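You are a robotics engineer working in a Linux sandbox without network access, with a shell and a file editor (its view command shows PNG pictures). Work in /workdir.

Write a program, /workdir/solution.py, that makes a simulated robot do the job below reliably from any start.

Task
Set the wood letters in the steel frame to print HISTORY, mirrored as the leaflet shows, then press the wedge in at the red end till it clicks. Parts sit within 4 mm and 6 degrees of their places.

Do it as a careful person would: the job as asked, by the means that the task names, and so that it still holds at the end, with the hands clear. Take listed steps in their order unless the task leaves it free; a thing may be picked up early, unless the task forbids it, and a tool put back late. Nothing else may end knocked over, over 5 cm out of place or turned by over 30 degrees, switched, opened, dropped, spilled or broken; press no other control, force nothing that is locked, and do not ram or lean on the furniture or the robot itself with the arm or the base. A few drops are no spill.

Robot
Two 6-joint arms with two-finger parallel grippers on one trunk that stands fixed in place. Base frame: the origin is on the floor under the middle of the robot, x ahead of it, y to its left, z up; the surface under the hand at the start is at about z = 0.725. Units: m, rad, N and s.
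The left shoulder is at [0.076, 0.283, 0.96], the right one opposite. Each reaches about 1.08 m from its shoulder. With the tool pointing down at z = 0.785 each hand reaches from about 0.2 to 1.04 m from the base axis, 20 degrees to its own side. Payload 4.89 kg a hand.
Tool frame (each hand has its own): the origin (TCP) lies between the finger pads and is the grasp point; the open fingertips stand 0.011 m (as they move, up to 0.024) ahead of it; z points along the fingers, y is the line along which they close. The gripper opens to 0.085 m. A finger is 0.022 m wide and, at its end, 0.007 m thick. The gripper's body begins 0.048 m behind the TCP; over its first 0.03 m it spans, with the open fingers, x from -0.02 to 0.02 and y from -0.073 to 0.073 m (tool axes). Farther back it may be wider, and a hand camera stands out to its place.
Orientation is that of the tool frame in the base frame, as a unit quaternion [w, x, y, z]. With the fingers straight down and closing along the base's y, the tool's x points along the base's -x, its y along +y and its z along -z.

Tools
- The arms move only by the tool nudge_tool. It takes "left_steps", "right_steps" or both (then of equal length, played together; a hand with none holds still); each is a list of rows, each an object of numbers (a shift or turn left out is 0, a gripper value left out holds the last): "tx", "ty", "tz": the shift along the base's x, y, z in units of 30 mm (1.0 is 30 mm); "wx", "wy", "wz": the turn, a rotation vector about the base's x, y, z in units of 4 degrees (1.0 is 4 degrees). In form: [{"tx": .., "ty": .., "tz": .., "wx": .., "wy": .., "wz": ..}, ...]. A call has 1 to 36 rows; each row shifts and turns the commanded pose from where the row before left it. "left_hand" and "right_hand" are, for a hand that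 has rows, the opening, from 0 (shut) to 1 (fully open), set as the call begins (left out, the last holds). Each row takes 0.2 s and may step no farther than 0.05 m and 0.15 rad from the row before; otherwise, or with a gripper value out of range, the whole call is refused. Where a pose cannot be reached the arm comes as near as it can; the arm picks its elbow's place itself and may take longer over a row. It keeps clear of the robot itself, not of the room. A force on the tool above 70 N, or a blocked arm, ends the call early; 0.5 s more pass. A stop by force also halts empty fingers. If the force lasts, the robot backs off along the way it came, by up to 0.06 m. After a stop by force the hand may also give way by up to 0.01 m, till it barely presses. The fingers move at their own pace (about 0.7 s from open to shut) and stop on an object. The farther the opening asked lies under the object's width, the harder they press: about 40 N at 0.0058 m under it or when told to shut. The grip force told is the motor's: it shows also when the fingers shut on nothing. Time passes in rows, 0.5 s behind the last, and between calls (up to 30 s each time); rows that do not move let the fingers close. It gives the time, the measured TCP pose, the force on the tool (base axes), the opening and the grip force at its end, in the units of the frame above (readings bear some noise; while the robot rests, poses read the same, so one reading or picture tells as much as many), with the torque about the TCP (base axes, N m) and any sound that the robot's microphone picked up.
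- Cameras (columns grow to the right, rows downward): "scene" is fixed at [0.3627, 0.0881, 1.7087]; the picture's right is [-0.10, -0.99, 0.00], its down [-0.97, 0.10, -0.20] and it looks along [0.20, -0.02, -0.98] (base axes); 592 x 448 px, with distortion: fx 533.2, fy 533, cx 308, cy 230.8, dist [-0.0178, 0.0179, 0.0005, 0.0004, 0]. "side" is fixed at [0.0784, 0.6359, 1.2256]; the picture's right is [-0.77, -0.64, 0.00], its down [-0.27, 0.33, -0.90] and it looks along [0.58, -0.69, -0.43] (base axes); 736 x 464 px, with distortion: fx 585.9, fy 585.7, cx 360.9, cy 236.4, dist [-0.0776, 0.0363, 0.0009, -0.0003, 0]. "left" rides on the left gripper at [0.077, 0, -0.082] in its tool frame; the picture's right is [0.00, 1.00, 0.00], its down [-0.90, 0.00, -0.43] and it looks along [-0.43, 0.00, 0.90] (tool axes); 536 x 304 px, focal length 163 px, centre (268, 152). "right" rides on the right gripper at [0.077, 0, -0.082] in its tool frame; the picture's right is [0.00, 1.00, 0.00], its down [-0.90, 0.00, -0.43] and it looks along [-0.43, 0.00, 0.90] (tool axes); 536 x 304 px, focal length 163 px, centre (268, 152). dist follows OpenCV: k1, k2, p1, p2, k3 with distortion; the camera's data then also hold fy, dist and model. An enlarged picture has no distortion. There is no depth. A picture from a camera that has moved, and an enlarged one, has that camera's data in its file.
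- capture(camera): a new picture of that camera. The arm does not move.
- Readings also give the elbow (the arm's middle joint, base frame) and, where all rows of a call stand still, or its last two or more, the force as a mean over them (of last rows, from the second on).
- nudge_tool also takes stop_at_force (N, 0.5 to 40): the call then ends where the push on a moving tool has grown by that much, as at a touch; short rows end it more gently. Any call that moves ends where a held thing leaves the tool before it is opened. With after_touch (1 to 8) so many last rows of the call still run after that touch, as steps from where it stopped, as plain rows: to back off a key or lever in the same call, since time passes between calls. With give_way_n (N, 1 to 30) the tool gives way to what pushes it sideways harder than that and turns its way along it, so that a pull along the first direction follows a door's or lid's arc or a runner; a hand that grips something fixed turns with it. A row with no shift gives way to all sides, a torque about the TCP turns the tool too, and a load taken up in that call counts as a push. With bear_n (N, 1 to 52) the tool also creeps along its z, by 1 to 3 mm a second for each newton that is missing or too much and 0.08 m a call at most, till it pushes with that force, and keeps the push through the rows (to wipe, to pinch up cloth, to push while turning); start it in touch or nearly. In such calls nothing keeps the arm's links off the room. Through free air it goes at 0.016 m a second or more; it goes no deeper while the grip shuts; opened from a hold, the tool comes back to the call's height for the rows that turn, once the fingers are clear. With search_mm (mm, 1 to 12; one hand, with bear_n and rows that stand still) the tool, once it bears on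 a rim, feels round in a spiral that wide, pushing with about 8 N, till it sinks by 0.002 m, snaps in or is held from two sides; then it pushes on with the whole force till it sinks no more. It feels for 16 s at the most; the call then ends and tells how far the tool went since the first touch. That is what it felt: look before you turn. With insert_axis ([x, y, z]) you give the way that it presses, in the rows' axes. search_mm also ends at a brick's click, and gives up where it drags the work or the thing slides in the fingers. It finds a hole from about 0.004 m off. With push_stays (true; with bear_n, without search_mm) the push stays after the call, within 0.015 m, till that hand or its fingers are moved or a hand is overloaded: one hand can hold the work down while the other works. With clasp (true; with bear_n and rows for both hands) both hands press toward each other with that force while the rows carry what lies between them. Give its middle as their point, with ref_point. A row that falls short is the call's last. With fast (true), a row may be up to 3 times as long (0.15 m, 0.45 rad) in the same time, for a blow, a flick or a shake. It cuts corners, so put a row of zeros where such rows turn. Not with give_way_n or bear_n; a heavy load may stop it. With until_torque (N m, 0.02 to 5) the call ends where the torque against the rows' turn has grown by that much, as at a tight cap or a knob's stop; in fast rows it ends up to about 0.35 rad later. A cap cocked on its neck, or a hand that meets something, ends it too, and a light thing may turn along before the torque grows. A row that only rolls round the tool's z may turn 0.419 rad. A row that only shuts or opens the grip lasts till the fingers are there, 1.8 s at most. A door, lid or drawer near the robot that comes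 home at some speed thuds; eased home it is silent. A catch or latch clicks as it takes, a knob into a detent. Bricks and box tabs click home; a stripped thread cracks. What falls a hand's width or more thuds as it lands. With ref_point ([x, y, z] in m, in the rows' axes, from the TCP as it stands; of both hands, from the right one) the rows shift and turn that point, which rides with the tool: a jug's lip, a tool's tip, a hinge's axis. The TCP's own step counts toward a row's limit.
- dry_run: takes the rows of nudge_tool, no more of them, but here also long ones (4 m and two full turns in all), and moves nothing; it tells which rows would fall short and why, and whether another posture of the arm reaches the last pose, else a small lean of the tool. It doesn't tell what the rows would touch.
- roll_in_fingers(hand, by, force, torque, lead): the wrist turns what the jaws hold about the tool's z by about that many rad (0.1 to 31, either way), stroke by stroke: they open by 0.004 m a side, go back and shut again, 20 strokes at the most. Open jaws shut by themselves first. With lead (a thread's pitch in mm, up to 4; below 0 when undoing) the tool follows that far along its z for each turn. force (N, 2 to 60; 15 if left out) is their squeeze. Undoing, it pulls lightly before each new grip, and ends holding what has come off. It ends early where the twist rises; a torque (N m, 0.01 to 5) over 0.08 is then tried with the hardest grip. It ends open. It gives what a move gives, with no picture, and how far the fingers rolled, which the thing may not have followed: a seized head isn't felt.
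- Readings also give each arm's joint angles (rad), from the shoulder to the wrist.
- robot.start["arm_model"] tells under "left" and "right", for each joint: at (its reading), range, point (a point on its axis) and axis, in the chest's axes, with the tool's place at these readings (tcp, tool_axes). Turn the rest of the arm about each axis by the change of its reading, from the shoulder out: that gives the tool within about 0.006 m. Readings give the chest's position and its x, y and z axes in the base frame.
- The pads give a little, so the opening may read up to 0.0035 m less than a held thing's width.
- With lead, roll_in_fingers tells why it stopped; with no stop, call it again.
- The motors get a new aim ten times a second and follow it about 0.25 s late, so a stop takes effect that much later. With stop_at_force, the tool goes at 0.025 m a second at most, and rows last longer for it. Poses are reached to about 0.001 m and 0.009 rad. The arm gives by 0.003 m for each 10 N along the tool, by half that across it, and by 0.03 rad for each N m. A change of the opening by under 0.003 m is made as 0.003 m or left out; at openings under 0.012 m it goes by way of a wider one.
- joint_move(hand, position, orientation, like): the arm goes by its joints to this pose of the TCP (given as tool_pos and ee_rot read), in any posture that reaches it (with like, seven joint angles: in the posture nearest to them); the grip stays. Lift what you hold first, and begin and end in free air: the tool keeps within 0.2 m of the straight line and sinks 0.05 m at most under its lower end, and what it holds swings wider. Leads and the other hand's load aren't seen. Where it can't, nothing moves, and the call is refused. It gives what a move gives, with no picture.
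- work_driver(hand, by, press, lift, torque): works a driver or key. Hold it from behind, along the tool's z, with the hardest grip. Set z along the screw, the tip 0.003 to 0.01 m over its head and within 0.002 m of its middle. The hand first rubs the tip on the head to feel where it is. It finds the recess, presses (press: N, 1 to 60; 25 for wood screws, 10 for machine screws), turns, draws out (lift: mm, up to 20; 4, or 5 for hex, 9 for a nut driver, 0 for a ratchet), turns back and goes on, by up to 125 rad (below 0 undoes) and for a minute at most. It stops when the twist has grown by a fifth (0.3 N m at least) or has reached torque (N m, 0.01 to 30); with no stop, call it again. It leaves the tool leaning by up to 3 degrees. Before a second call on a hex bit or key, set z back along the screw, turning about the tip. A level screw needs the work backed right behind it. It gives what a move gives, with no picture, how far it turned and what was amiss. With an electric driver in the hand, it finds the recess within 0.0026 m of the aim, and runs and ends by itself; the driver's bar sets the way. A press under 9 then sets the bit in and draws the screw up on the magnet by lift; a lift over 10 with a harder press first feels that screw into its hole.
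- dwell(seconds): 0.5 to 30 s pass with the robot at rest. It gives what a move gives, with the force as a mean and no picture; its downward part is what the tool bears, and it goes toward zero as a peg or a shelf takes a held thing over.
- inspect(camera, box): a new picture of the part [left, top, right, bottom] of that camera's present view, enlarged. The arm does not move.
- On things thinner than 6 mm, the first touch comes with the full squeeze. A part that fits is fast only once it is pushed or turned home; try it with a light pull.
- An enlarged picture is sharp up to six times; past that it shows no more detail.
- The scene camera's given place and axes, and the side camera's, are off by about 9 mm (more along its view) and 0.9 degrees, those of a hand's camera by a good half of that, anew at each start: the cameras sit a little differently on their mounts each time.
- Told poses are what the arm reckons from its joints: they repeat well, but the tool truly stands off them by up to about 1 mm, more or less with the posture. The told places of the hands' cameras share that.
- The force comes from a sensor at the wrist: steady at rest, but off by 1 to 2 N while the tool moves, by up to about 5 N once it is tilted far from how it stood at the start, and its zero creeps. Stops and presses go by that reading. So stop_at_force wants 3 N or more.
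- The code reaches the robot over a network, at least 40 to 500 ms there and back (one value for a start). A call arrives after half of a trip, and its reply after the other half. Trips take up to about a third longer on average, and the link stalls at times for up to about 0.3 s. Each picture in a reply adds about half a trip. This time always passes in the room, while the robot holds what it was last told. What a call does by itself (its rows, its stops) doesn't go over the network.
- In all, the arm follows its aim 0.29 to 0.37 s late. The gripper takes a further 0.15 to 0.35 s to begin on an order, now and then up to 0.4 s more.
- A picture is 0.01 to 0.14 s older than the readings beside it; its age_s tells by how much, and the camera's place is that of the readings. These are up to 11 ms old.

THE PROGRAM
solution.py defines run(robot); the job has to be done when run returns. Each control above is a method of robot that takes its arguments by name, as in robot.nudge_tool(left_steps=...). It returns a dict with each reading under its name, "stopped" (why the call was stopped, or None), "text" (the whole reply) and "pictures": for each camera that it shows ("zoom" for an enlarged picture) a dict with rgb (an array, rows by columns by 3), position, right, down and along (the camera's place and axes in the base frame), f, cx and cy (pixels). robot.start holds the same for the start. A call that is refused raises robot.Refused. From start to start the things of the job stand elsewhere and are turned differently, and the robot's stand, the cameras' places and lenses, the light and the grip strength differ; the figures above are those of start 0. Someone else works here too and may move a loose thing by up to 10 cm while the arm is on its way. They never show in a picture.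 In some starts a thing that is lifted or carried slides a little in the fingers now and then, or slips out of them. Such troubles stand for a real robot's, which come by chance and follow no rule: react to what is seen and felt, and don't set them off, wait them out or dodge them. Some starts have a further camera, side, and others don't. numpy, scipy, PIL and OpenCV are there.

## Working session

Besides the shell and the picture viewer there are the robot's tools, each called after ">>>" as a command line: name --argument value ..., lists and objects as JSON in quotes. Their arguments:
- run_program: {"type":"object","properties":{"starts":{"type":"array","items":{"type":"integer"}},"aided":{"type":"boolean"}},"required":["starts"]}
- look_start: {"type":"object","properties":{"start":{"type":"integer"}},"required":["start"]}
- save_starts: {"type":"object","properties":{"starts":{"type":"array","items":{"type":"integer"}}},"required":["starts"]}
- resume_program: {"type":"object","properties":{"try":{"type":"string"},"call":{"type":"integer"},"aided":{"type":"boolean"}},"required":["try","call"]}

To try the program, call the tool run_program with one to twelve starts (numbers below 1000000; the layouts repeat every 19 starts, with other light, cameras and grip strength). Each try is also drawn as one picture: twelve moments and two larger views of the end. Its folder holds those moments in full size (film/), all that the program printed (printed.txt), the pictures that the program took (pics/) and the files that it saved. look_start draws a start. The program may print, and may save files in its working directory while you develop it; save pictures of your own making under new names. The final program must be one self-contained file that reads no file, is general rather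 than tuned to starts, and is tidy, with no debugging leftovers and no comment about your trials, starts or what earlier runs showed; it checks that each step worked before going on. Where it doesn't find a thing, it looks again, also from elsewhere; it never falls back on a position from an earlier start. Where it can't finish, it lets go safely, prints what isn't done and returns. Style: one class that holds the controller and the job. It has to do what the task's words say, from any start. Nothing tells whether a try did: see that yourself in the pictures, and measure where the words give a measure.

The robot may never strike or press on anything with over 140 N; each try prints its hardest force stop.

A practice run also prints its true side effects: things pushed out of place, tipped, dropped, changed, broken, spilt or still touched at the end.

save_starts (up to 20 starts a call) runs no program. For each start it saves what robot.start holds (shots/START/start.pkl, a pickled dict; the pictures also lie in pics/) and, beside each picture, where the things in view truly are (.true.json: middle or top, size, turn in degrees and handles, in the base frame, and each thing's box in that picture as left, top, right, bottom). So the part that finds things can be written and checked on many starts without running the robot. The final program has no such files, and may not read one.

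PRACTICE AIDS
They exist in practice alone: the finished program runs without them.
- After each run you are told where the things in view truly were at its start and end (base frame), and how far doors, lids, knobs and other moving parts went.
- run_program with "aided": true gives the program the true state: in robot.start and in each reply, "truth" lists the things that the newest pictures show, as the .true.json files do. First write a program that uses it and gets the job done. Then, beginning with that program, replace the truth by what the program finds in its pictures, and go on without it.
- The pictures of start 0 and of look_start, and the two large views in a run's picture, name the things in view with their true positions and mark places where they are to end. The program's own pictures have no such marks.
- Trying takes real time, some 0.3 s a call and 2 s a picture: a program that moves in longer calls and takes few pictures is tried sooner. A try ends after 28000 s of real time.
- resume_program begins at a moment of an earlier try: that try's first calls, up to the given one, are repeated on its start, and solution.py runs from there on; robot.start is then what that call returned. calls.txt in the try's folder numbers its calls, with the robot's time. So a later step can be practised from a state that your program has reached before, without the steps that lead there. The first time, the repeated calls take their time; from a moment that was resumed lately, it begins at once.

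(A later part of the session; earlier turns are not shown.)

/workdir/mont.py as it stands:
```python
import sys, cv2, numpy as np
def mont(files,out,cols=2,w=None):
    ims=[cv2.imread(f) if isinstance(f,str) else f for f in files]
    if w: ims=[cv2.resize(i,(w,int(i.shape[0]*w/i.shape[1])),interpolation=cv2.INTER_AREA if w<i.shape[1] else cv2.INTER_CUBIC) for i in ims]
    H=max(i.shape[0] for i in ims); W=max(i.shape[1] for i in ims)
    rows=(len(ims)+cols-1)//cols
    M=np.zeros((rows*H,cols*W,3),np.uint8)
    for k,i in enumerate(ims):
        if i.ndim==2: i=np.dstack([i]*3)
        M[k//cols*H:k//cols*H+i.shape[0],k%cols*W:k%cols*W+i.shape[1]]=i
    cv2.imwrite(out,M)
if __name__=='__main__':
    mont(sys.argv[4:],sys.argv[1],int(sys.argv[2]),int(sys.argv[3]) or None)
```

View /tmp/a.png

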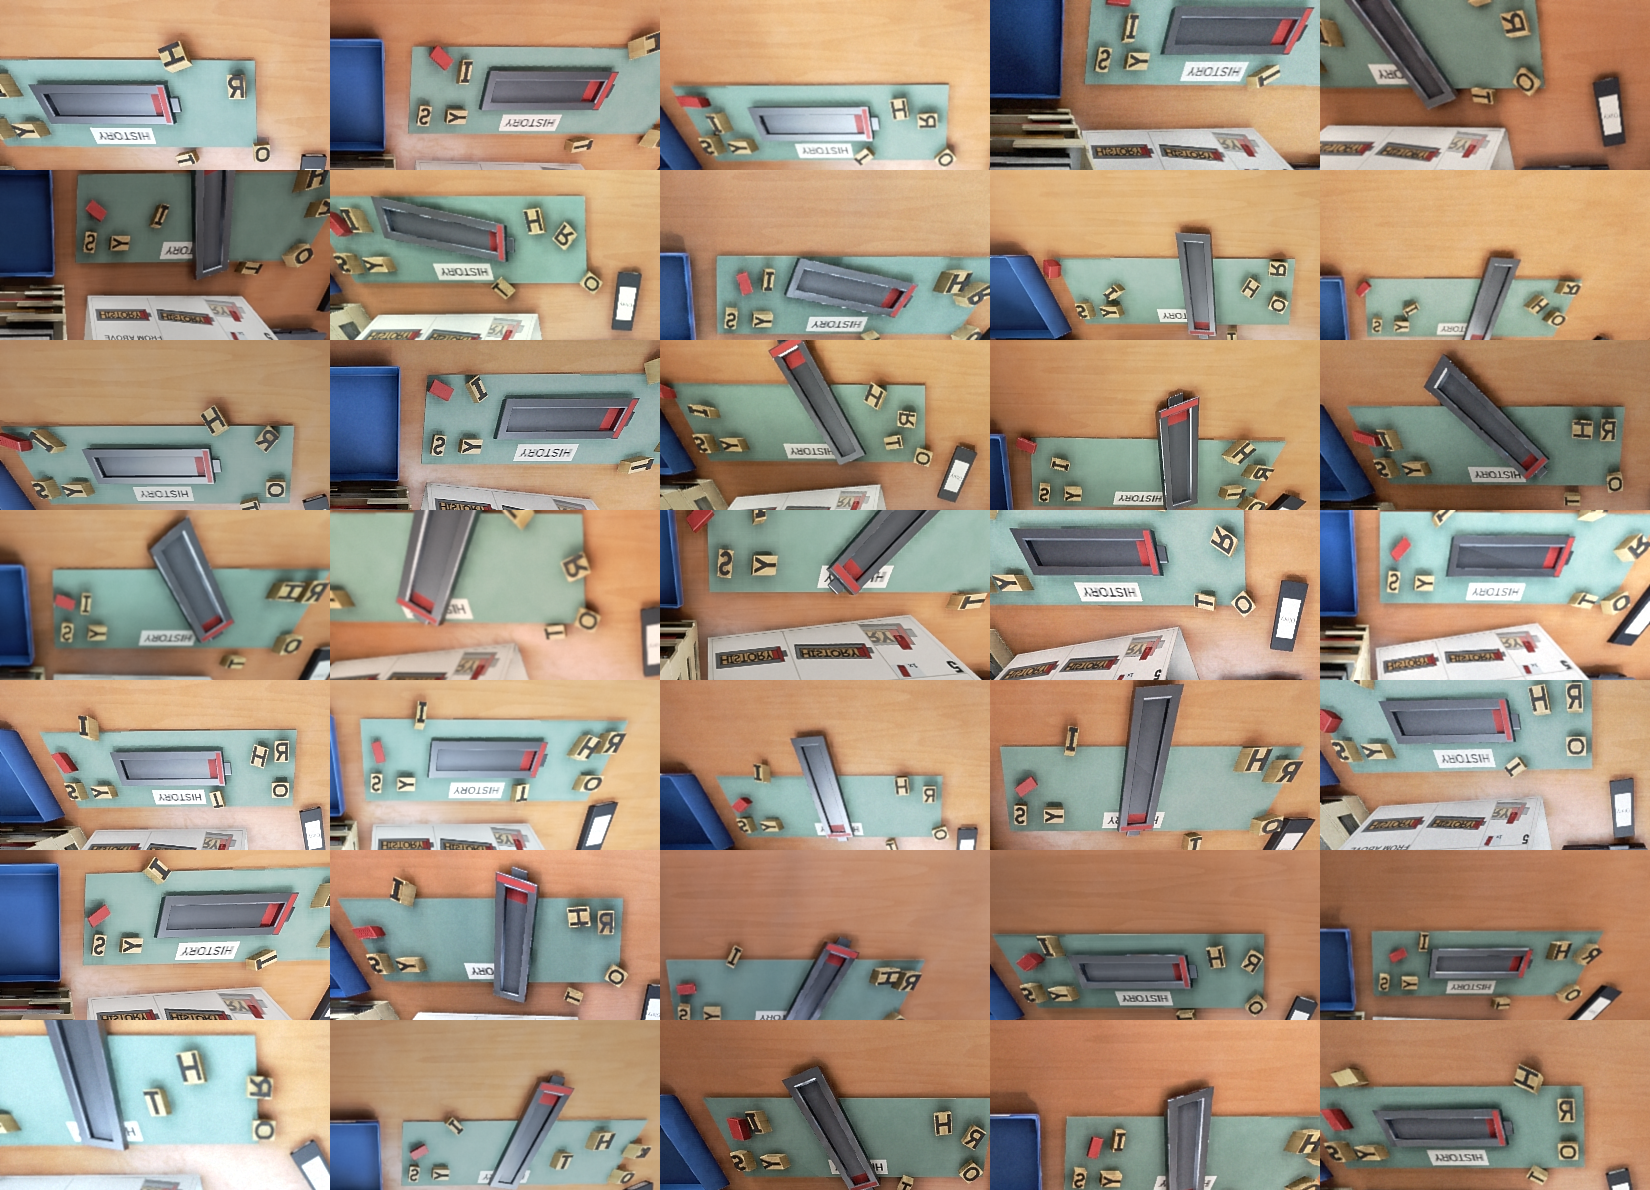

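```bash
cd /workdir
cat > solution.py <<'E'
import numpy as np, cv2, pickle, time
from scipy.spatial.transform import Rotation as Ro
def down(yaw,tilt=0,roll=0):
    return (Ro.from_euler('z',yaw,degrees=True)*Ro.from_quat([0,1,0,0])*Ro.from_euler('y',tilt,degrees=True)*Ro.from_euler('x',roll,degrees=True))
class C:
    def __init__(s,robot):
        s.r=robot; s.o=robot.start; s.pics=[]; s.truth={t['name']:t for t in robot.start['truth']}
    def pose(s,h):
        q=s.o[h+'_ee_rot']; return np.array(s.o[h+'_tool_pos']),Ro.from_quat([q[1],q[2],q[3],q[0]])
    def move(s,h,p,R,op=None,step=0.04,say=False,**kw):
        p0,R0=s.pose(h); d=np.array(p)-p0; w=(R*R0.inv()).as_rotvec()
        n=int(max(1,np.ceil(np.linalg.norm(d)/step),np.ceil(np.linalg.norm(w)/0.14)))
        row=dict(zip(['tx','ty','tz','wx','wy','wz'],map(float,np.r_[d/n/0.03,np.degrees(w)/n/4])))
        a={h+'_steps':[row]*n}
        if op is not None: a[h+'_hand']=op
        s.o=s.r.nudge_tool(**a,**kw)
        p1,R1=s.pose(h)
        if say or s.o['stopped']: print('move',h,n,np.round(p,4),'err',np.round((p1-p)*1000,1),np.round(np.degrees((R1*R.inv()).as_rotvec()),2),s.o['stopped'])
        return s.o
    def box(s,h,u,v,r,tag):
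        p,R=s.pose(h); ry=r*304/536
        u=np.clip(u,r,536-r); v=np.clip(v,ry,304-ry)
        o=s.r.inspect(camera=h,box=[int(u-r),int(v-ry),int(u+r),int(v+ry)])
        for t in o['truth']: s.truth[t['name']]=t
        z=o['pictures']['zoom']; z['tag']=tag; z['hand']=h; z['tool']=(p,R.as_matrix()); z['width']=s.o[h+'_width']
        s.pics.append(z)
    def zoom(s,h,P,r,tag):
        p,R=s.pose(h); M=R.as_matrix()
        d=M.T@(np.array(P)-p)-np.array([0.077,0,-0.082])
        z=d@[-0.43,0,0.903]
        s.box(h,268+163.3*d[1]/z,152+163.3*(d@[-0.903,0,-0.43])/z,r,tag)
def run(robot):
    c=C(robot)
    for h,y in [('left',0.17),('right',-0.2)]:
        c.move(h,[0.65,y,0.99],down(0,-15))
    for h in ['left','right']:
        c.box(h,268,110,180,'survey'); c.box(h,268,152,268,'wide')
    T=c.truth
    c.move('left',[0.42,0.42,0.98],down(0))
    h='right'
    for n in ['red locking wedge','wood letter i']:
        P=np.array(T[n]['centre'])
        for yaw,tilt,off in [(0,0,0.077),(-80,0,0),(80,0,0)]:
            R=down(yaw,tilt)
            c.move(h,P+[0,0,0.07]+R.apply([-off,0,0]),R)
            c.zoom(h,P,60,n)
    F=np.array(T['steel type frame']['centre'])
    c.move(h,F+[0,0,0.1],down(0)); c.zoom(h,F,180,'frame')
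    for k in range(3): c.move(h,F+[0,0,0.06],down(30),say=True)
    c.zoom(h,F,134,'frame')
    if T['wood letter i']['tilt']>80:
        c.move(h,[0.5,-0.05,0.95],down(90,-20),op=0.6)
        c.move('left',[0.5,0.12,0.88],down(0),op=0.55)
        c.move(h,[0.62,0.06,0.93],down(0,-60)) if 0 else None
        c.move(h,[0.40,-0.03,0.90],down(90,30))
        c.move('left',[0.42,0.13,0.88],down(90),op=0.55)
        c.zoom(h,[0.42,0.13,0.91],110,'finger')
        c.move('left',[0.42,0.13,0.88],down(0),op=0.55)
        c.zoom(h,[0.42,0.13,0.93],130,'finger')
        c.left=c.pose('left')
    pickle.dump((c.pics,c.truth),open('pics.pkl','wb'))
E
```

```text
(no output)
```

>>> run_program --starts '[17,18,4,8,15,14]' --aided true

```text
start 17: the program ran to its end; ended at 43 s after 32 calls; force stops 0; side effects: none; picture: runs/006_start17/film.png
truly, at the start (base frame, m): steel type frame middle [0.552, 0.0, 0.738], turned -90.0 degrees; wood letter h middle [0.465, 0.18, 0.741], turned 155.0 degrees; wood letter i middle [0.459, -0.153, 0.734], turned -169.0 degrees; wood letter s middle [0.6, -0.25, 0.743], turned -95.0 degrees; wood letter t middle [0.661, 0.17, 0.74], turned 143.0 degrees; wood letter o middle [0.6, 0.246, 0.743], turned 0.0 degrees; wood letter r middle [0.518, 0.247, 0.743], turned 90.0 degrees; wood letter y middle [0.602, -0.182, 0.743], turned 180.0 degrees; red locking wedge middle [0.533, -0.213, 0.741], turned 93.0 degrees; blue folder middle [0.865, -0.439, 0.986], turned -89.0 degrees; stack of papers middle [0.865, -0.436, 0.973], turned -90.0 degrees; black folder middle [0.867, -0.434, 0.96], turned -90.0 degrees; stack of papers middle [0.865, -0.436, 0.947], turned -91.0 degrees; black folder middle [0.865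, -0.435, 0.933], turned -91.0 degrees; stack of papers middle [0.863, -0.437, 0.885], turned -90.0 degrees; stack of papers middle [0.866, -0.438, 0.875], turned -91.0 degrees
truly, at the end (base frame, m): steel type frame middle [0.552, 0.0, 0.738], turned -90.0 degrees; wood letter h middle [0.465, 0.18, 0.741], turned 155.0 degrees; wood letter i middle [0.459, -0.153, 0.734], turned -169.0 degrees; wood letter s middle [0.6, -0.25, 0.743], turned -95.0 degrees; wood letter t middle [0.661, 0.17, 0.74], turned 143.0 degrees; wood letter o middle [0.6, 0.246, 0.743], turned 0.0 degrees; wood letter r middle [0.518, 0.247, 0.743], turned 90.0 degrees; wood letter y middle [0.602, -0.182, 0.743], turned 180.0 degrees; red locking wedge middle [0.533, -0.213, 0.741], turned 93.0 degrees; wood type board middle [0.56, 0.0, 0.728], turned -90.0 degrees; wood type leaflet middle [0.811, -0.072, 0.858], turned -92.0 degrees; pocket diary middle [0.727, 0.376, 0.733], turned -75.0 degrees; disc player play key middle [0.881, 0.235, 0.765], slid to -0.0 (shut 0.0, open 0.002)
truly, parts that move: disc player play key slides from 0 (shut) to 2 (open) mm: -0 at the start, -0 to -0 on the way, -0 at the end
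move right 4 [0.552 0.    0.798] err [ 0.6 -0.2 -0.7] [0.22 0.06 0.27] None
move right 1 [0.552 0.    0.798] err [ 0.8 -0.2  0.7] [ 0.25 -0.05  0.27] None
move right 1 [0.552 0.    0.798] err [-0.3 -0.6 -0.3] [ 0.22  0.06 -0.34] None

start 18: the program ran to its end; ended at 41 s after 25 calls; force stops 0; side effects: none; picture: runs/006_start18/film.png
truly, at the start (base frame, m): steel type frame middle [0.507, 0.049, 0.738], turned 2.0 degrees; wood letter h middle [0.564, 0.174, 0.743], turned -4.0 degrees; wood letter i middle [0.518, -0.18, 0.743], turned -90.0 degrees; wood letter s middle [0.6, -0.25, 0.743], turned -95.0 degrees; wood letter t middle [0.677, 0.145, 0.737], turned 68.0 degrees; wood letter o middle [0.6, 0.246, 0.743], turned 0.0 degrees; wood letter r middle [0.518, 0.247, 0.743], turned 90.0 degrees; wood letter y middle [0.602, -0.182, 0.743], turned 180.0 degrees; red locking wedge middle [0.477, -0.305, 0.735], turned -105.0 degrees; stack of papers middle [0.865, -0.436, 0.973], turned -90.0 degrees; black folder middle [0.867, -0.434, 0.96], turned -90.0 degrees; blue folder middle [0.865, -0.439, 0.986], turned -89.0 degrees; wood type leaflet middle [0.845, -0.079, 0.858], turned -92.0 degrees; stack of papers middle [0.865, -0.436, 0.947], turned -91.0 degrees; black folder middle [0.865, -0.435, 0.933], turned -91.0 degrees; stack of papers middle [0.863, -0.437, 0.885], turned -90.0 degrees
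truly, at the end (base frame, m): steel type frame middle [0.507, 0.049, 0.738], turned 2.0 degrees; wood letter h middle [0.564, 0.174, 0.743], turned -4.0 degrees; wood letter i middle [0.518, -0.18, 0.743], turned -90.0 degrees; wood letter s middle [0.6, -0.25, 0.743], turned -95.0 degrees; wood letter t middle [0.677, 0.145, 0.737], turned 68.0 degrees; wood letter o middle [0.6, 0.246, 0.743], turned 0.0 degrees; wood letter r middle [0.518, 0.247, 0.743], turned 90.0 degrees; wood letter y middle [0.602, -0.182, 0.743], turned 180.0 degrees; red locking wedge middle [0.477, -0.305, 0.735], turned -105.0 degrees; wood type board middle [0.56, 0.0, 0.728], turned -90.0 degrees; wood type leaflet middle [0.845, -0.079, 0.858], turned -92.0 degrees; pocket diary middle [0.72, 0.374, 0.733], turned -81.0 degrees; computer mouse middle [0.415, 0.745, 0.746], turned -40.0 degrees; mouse mat middle [0.4, 0.735, 0.726], turned -58.0 degrees; disc player play key middle [0.881, 0.235, 0.765], slid to -0.0 (shut 0.0, open 0.002)
truly, parts that move: disc player play key slides from 0 (shut) to 2 (open) mm: -0 at the start, -0 to -0 on the way, -0 at the end
move right 4 [0.507 0.049 0.798] err [0.6 0.3 0.5] [0.11 0.03 0.13] None
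move right 1 [0.507 0.049 0.798] err [-0.1 -0.2  0.2] [0.11 0.03 0.13] None
move right 1 [0.507 0.049 0.798] err [-0.4 -0.1 -0.9] [0.08 0.14 0.13] None

start 4: the program ran to its end; ended at 40 s after 25 calls; force stops 0; side effects: none; picture: runs/006_start4/film.png
truly, at the start (base frame, m): steel type frame middle [0.606, 0.098, 0.738], turned 177.0 degrees; wood letter h middle [0.59, 0.226, 0.743], turned -125.0 degrees; wood letter i middle [0.602, -0.109, 0.743], turned -148.0 degrees; wood letter s middle [0.65, -0.2, 0.743], turned -95.0 degrees; wood letter t middle [0.729, 0.172, 0.737], turned 90.0 degrees; wood letter o middle [0.631, 0.294, 0.743], turned -23.0 degrees; wood letter r middle [0.546, 0.289, 0.743], turned -4.0 degrees; wood letter y middle [0.652, -0.132, 0.743], turned 180.0 degrees; red locking wedge middle [0.549, -0.233, 0.741], turned 42.0 degrees; wood type board middle [0.61, 0.05, 0.728], turned -90.0 degrees; in tray middle [0.62, -0.412, 0.747], turned -90.0 degrees; blue folder middle [0.915, -0.389, 0.986], turned -89.0 degrees; stack of papers middle [0.916, -0.386, 0.973], turned -90.0 degrees; pocket diary middle [0.772, 0.471, 0.733], turned -109.0 degrees; wood type leaflet middle [0.869, 0.016, 0.858], turned -91.0 degrees; black folder middle [0.917, -0.384, 0.96], turned -90.0 degrees
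truly, at the end (base frame, m): steel type frame middle [0.606, 0.098, 0.738], turned 177.0 degrees; wood letter h middle [0.59, 0.226, 0.743], turned -125.0 degrees; wood letter i middle [0.602, -0.109, 0.743], turned -148.0 degrees; wood letter s middle [0.65, -0.2, 0.743], turned -95.0 degrees; wood letter t middle [0.729, 0.172, 0.737], turned 90.0 degrees; wood letter o middle [0.631, 0.294, 0.743], turned -23.0 degrees; wood letter r middle [0.546, 0.289, 0.743], turned -4.0 degrees; wood letter y middle [0.652, -0.132, 0.743], turned 180.0 degrees; red locking wedge middle [0.549, -0.233, 0.741], turned 42.0 degrees; wood type board middle [0.61, 0.05, 0.728], turned -90.0 degrees; wood type leaflet middle [0.869, 0.016, 0.858], turned -91.0 degrees; disc player play key middle [0.931, 0.285, 0.765], slid to -0.0 (shut 0.0, open 0.002); pocket diary middle [0.772, 0.471, 0.733], turned -109.0 degrees; mobile phone middle [1.025, 0.141, 0.729], turned -4.0 degrees; mouse mat middle [0.45, 0.785, 0.726], turned -58.0 degrees; computer mouse middle [0.465, 0.795, 0.746], turned -40.0 degrees
truly, parts that move: disc player play key slides from 0 (shut) to 2 (open) mm: -0 at the start, -0 to -0 on the way, -0 at the end
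move right 4 [0.606 0.098 0.798] err [-0.3 -0.5 -0.3] [ 0.45 -0.35 -0.09] None
move right 1 [0.606 0.098 0.798] err [-0.2 -0.6 -0.3] [-0.33 -0.09 -0.2 ] None
move right 1 [0.606 0.098 0.798] err [0.  0.9 0.7] [0.19 0.17 0.38] None

start 8: the program ran to its end; ended at 35 s after 25 calls; force stops 0; side effects: none; picture: runs/006_start8/film.png
truly, at the start (base frame, m): steel type frame middle [0.535, 0.032, 0.738], turned 144.0 degrees; wood letter h middle [0.47, 0.18, 0.742], turned 135.0 degrees; wood letter i middle [0.521, -0.199, 0.743], turned -81.0 degrees; wood letter s middle [0.6, -0.25, 0.743], turned -95.0 degrees; wood letter t middle [0.661, 0.22, 0.737], turned -173.0 degrees; wood letter o middle [0.636, 0.285, 0.742], turned -24.0 degrees; wood letter r middle [0.549, 0.268, 0.743], turned -158.0 degrees; wood letter y middle [0.602, -0.182, 0.743], turned 180.0 degrees; red locking wedge middle [0.535, -0.29, 0.739], turned -147.0 degrees; stack of papers middle [0.865, -0.436, 0.973], turned -90.0 degrees; blue folder middle [0.865, -0.439, 0.986], turned -89.0 degrees; black folder middle [0.867, -0.434, 0.96], turned -90.0 degrees; stack of papers middle [0.865, -0.436, 0.947], turned -91.0 degrees; black folder middle [0.865, -0.435, 0.933], turned -91.0 degrees; stack of papers middle [0.863, -0.437, 0.885], turned -90.0 degrees; pocket diary middle [0.686, 0.427, 0.733], turned -81.0 degrees
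truly, at the end (base frame, m): steel type frame middle [0.535, 0.032, 0.738], turned 144.0 degrees; wood letter h middle [0.47, 0.18, 0.742], turned 135.0 degrees; wood letter i middle [0.521, -0.199, 0.743], turned -81.0 degrees; wood letter s middle [0.6, -0.25, 0.743], turned -95.0 degrees; wood letter t middle [0.661, 0.22, 0.737], turned -173.0 degrees; wood letter o middle [0.636, 0.285, 0.742], turned -24.0 degrees; wood letter r middle [0.549, 0.268, 0.743], turned -158.0 degrees; wood letter y middle [0.602, -0.182, 0.743], turned 180.0 degrees; red locking wedge middle [0.535, -0.29, 0.739], turned -147.0 degrees; wood type board middle [0.56, 0.0, 0.728], turned -90.0 degrees; wood type leaflet middle [0.808, -0.067, 0.858], turned -83.0 degrees; pocket diary middle [0.686, 0.427, 0.733], turned -81.0 degrees; disc player play key middle [0.881, 0.235, 0.765], slid to -0.0 (shut 0.0, open 0.002); computer mouse middle [0.415, 0.745, 0.746], turned -40.0 degrees; mouse mat middle [0.4, 0.735, 0.726], turned -58.0 degrees
truly, parts that move: disc player play key slides from 0 (shut) to 2 (open) mm: -0 at the start, -0 to -0 on the way, -0 at the end
move right 4 [0.535 0.032 0.798] err [ 0.   0.  -0.4] [ 0.28 -0.16 -0.2 ] None
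move right 1 [0.535 0.032 0.798] err [0.3 0.1 0.7] [ 0.17 -0.19 -0.34] None
move right 1 [0.535 0.032 0.798] err [ 0.2  0.2 -0.3] [0.02 0.36 0.16] None

start 15: the program ran to its end; ended at 33 s after 25 calls; force stops 0; side effects: none; picture: runs/006_start15/film.png
truly, at the start (base frame, m): steel type frame middle [0.567, -0.089, 0.738], turned -10.0 degrees; wood letter h middle [0.57, 0.08, 0.743], turned -84.0 degrees; wood letter i middle [0.533, -0.265, 0.743], turned -40.0 degrees; wood letter s middle [0.65, -0.35, 0.743], turned -95.0 degrees; wood letter t middle [0.619, 0.012, 0.743], turned 92.0 degrees; wood letter o middle [0.666, 0.19, 0.741], turned 177.0 degrees; wood letter r middle [0.597, 0.185, 0.742], turned -4.0 degrees; wood letter y middle [0.652, -0.282, 0.743], turned 180.0 degrees; red locking wedge middle [0.592, -0.34, 0.741], turned -149.0 degrees; pocket diary middle [0.763, 0.306, 0.733], turned -57.0 degrees; disc player play key middle [0.931, 0.135, 0.765], slid to -0.0 (shut 0.0, open 0.002); in tray middle [0.62, -0.562, 0.747], turned -90.0 degrees; folded glasses middle [0.98, 0.255, 0.787], turned -60.0 degrees; disc player lid middle [0.983, 0.255, 0.76], turned to -0.0 degrees (shut 0.0, open 75.0); disc player middle [0.988, 0.215, 0.744], turned -88.0 degrees; wood type board middle [0.61, -0.1, 0.728], turned -90.0 degrees
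truly, at the end (base frame, m): steel type frame middle [0.567, -0.089, 0.738], turned -10.0 degrees; wood letter h middle [0.57, 0.08, 0.743], turned -84.0 degrees; wood letter i middle [0.533, -0.265, 0.743], turned -40.0 degrees; wood letter s middle [0.65, -0.35, 0.743], turned -95.0 degrees; wood letter t middle [0.619, 0.012, 0.743], turned 92.0 degrees; wood letter o middle [0.666, 0.19, 0.741], turned 177.0 degrees; wood letter r middle [0.597, 0.185, 0.742], turned -4.0 degrees; wood letter y middle [0.652, -0.282, 0.743], turned 180.0 degrees; red locking wedge middle [0.592, -0.34, 0.741], turned -149.0 degrees; wood type board middle [0.61, -0.1, 0.728], turned -90.0 degrees; wood type leaflet middle [0.857, -0.159, 0.858], turned -90.0 degrees; computer mouse middle [0.465, 0.645, 0.746], turned -40.0 degrees; mouse mat middle [0.45, 0.635, 0.726], turned -58.0 degrees; disc player play key middle [0.931, 0.135, 0.765], slid to -0.0 (shut 0.0, open 0.002); pocket diary middle [0.763, 0.306, 0.733], turned -57.0 degrees
truly, parts that move: disc player play key slides from 0 (shut) to 2 (open) mm: -0 at the start, -0 to -0 on the way, -0 at the end; disc player lid turns from 0 (shut) to 75 (open) degrees: -0 at the start, -0 to -0 on the way, -0 at the end
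move right 4 [ 0.567 -0.089  0.798] err [-0.1 -0.7 -0.6] [ 0.2  -0.3  -0.09] None
move right 1 [ 0.567 -0.089  0.798] err [ 0.2 -0.5  0.8] [-0.03  0.11  0.02] None
move right 1 [ 0.567 -0.089  0.798] err [-0.2  0.4 -0.2] [-0.06  0.22  0.02] None

start 14: the program ran to its end; ended at 32 s after 25 calls; force stops 0; side effects: none; picture: runs/006_start14/film.png
truly, at the start (base frame, m): steel type frame middle [0.602, -0.05, 0.738], turned -90.0 degrees; wood letter h middle [0.57, 0.13, 0.743], turned -84.0 degrees; wood letter i middle [0.548, -0.206, 0.743], turned 88.0 degrees; wood letter s middle [0.65, -0.3, 0.743], turned -95.0 degrees; wood letter t middle [0.717, 0.037, 0.737], turned -176.0 degrees; wood letter o middle [0.684, 0.212, 0.743], turned 43.0 degrees; wood letter r middle [0.579, 0.205, 0.743], turned 57.0 degrees; wood letter y middle [0.652, -0.232, 0.743], turned 180.0 degrees; red locking wedge middle [0.579, -0.266, 0.741], turned 28.0 degrees; pocket diary middle [0.743, 0.312, 0.733], turned -109.0 degrees; wood type board middle [0.61, -0.05, 0.728], turned -90.0 degrees; blue folder middle [0.915, -0.489, 0.986], turned -89.0 degrees; stack of papers middle [0.915, -0.486, 0.973], turned -90.0 degrees; black folder middle [0.917, -0.484, 0.96], turned -90.0 degrees; in tray middle [0.62, -0.512, 0.747], turned -90.0 degrees; stack of papers middle [0.915, -0.486, 0.947], turned -91.0 degrees
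truly, at the end (base frame, m): steel type frame middle [0.602, -0.05, 0.738], turned -90.0 degrees; wood letter h middle [0.57, 0.13, 0.743], turned -84.0 degrees; wood letter i middle [0.548, -0.206, 0.743], turned 88.0 degrees; wood letter s middle [0.65, -0.3, 0.743], turned -95.0 degrees; wood letter t middle [0.717, 0.037, 0.737], turned -176.0 degrees; wood letter o middle [0.684, 0.212, 0.743], turned 43.0 degrees; wood letter r middle [0.579, 0.205, 0.743], turned 57.0 degrees; wood letter y middle [0.652, -0.232, 0.743], turned 180.0 degrees; red locking wedge middle [0.579, -0.266, 0.741], turned 28.0 degrees; wood type board middle [0.61, -0.05, 0.728], turned -90.0 degrees; wood type leaflet middle [0.873, -0.128, 0.858], turned -93.0 degrees; computer mouse middle [0.465, 0.695, 0.746], turned -40.0 degrees; mouse mat middle [0.45, 0.685, 0.726], turned -58.0 degrees; pocket diary middle [0.743, 0.312, 0.733], turned -109.0 degrees; disc player play key middle [0.931, 0.185, 0.765], slid to -0.0 (shut 0.0, open 0.002)
truly, parts that move: disc player play key slides from 0 (shut) to 2 (open) mm: -0 at the start, -0 to -0 on the way, -0 at the end
move right 4 [ 0.602 -0.05   0.798] err [ 0.1 -0.6 -0.2] [0.27 0.31 0.13] None
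move right 1 [ 0.602 -0.05   0.798] err [-0.4 -0.2 -0.3] [ 0.12 -0.44 -0.45] None
move right 1 [ 0.602 -0.05   0.798] err [0.1 0.1 0.2] [-0.14  0.08  0.02] None
```

```bash
cd /workdir
python3 - <<'E'
import pickle
from mont import mont
L=lambda s:[p['rgb'][:,:,::-1] for p in pickle.load(open(f'runs/006_start{s}/pics.pkl','rb'))[0]]
a,b,c=L(17),L(18),L(15)
mont([a[0],a[2],c[2]]+b[4:7]+a[7:10]+a[12:14]+[c[0]],'/tmp/a.png',3)
E
```

```text
(no output)
```

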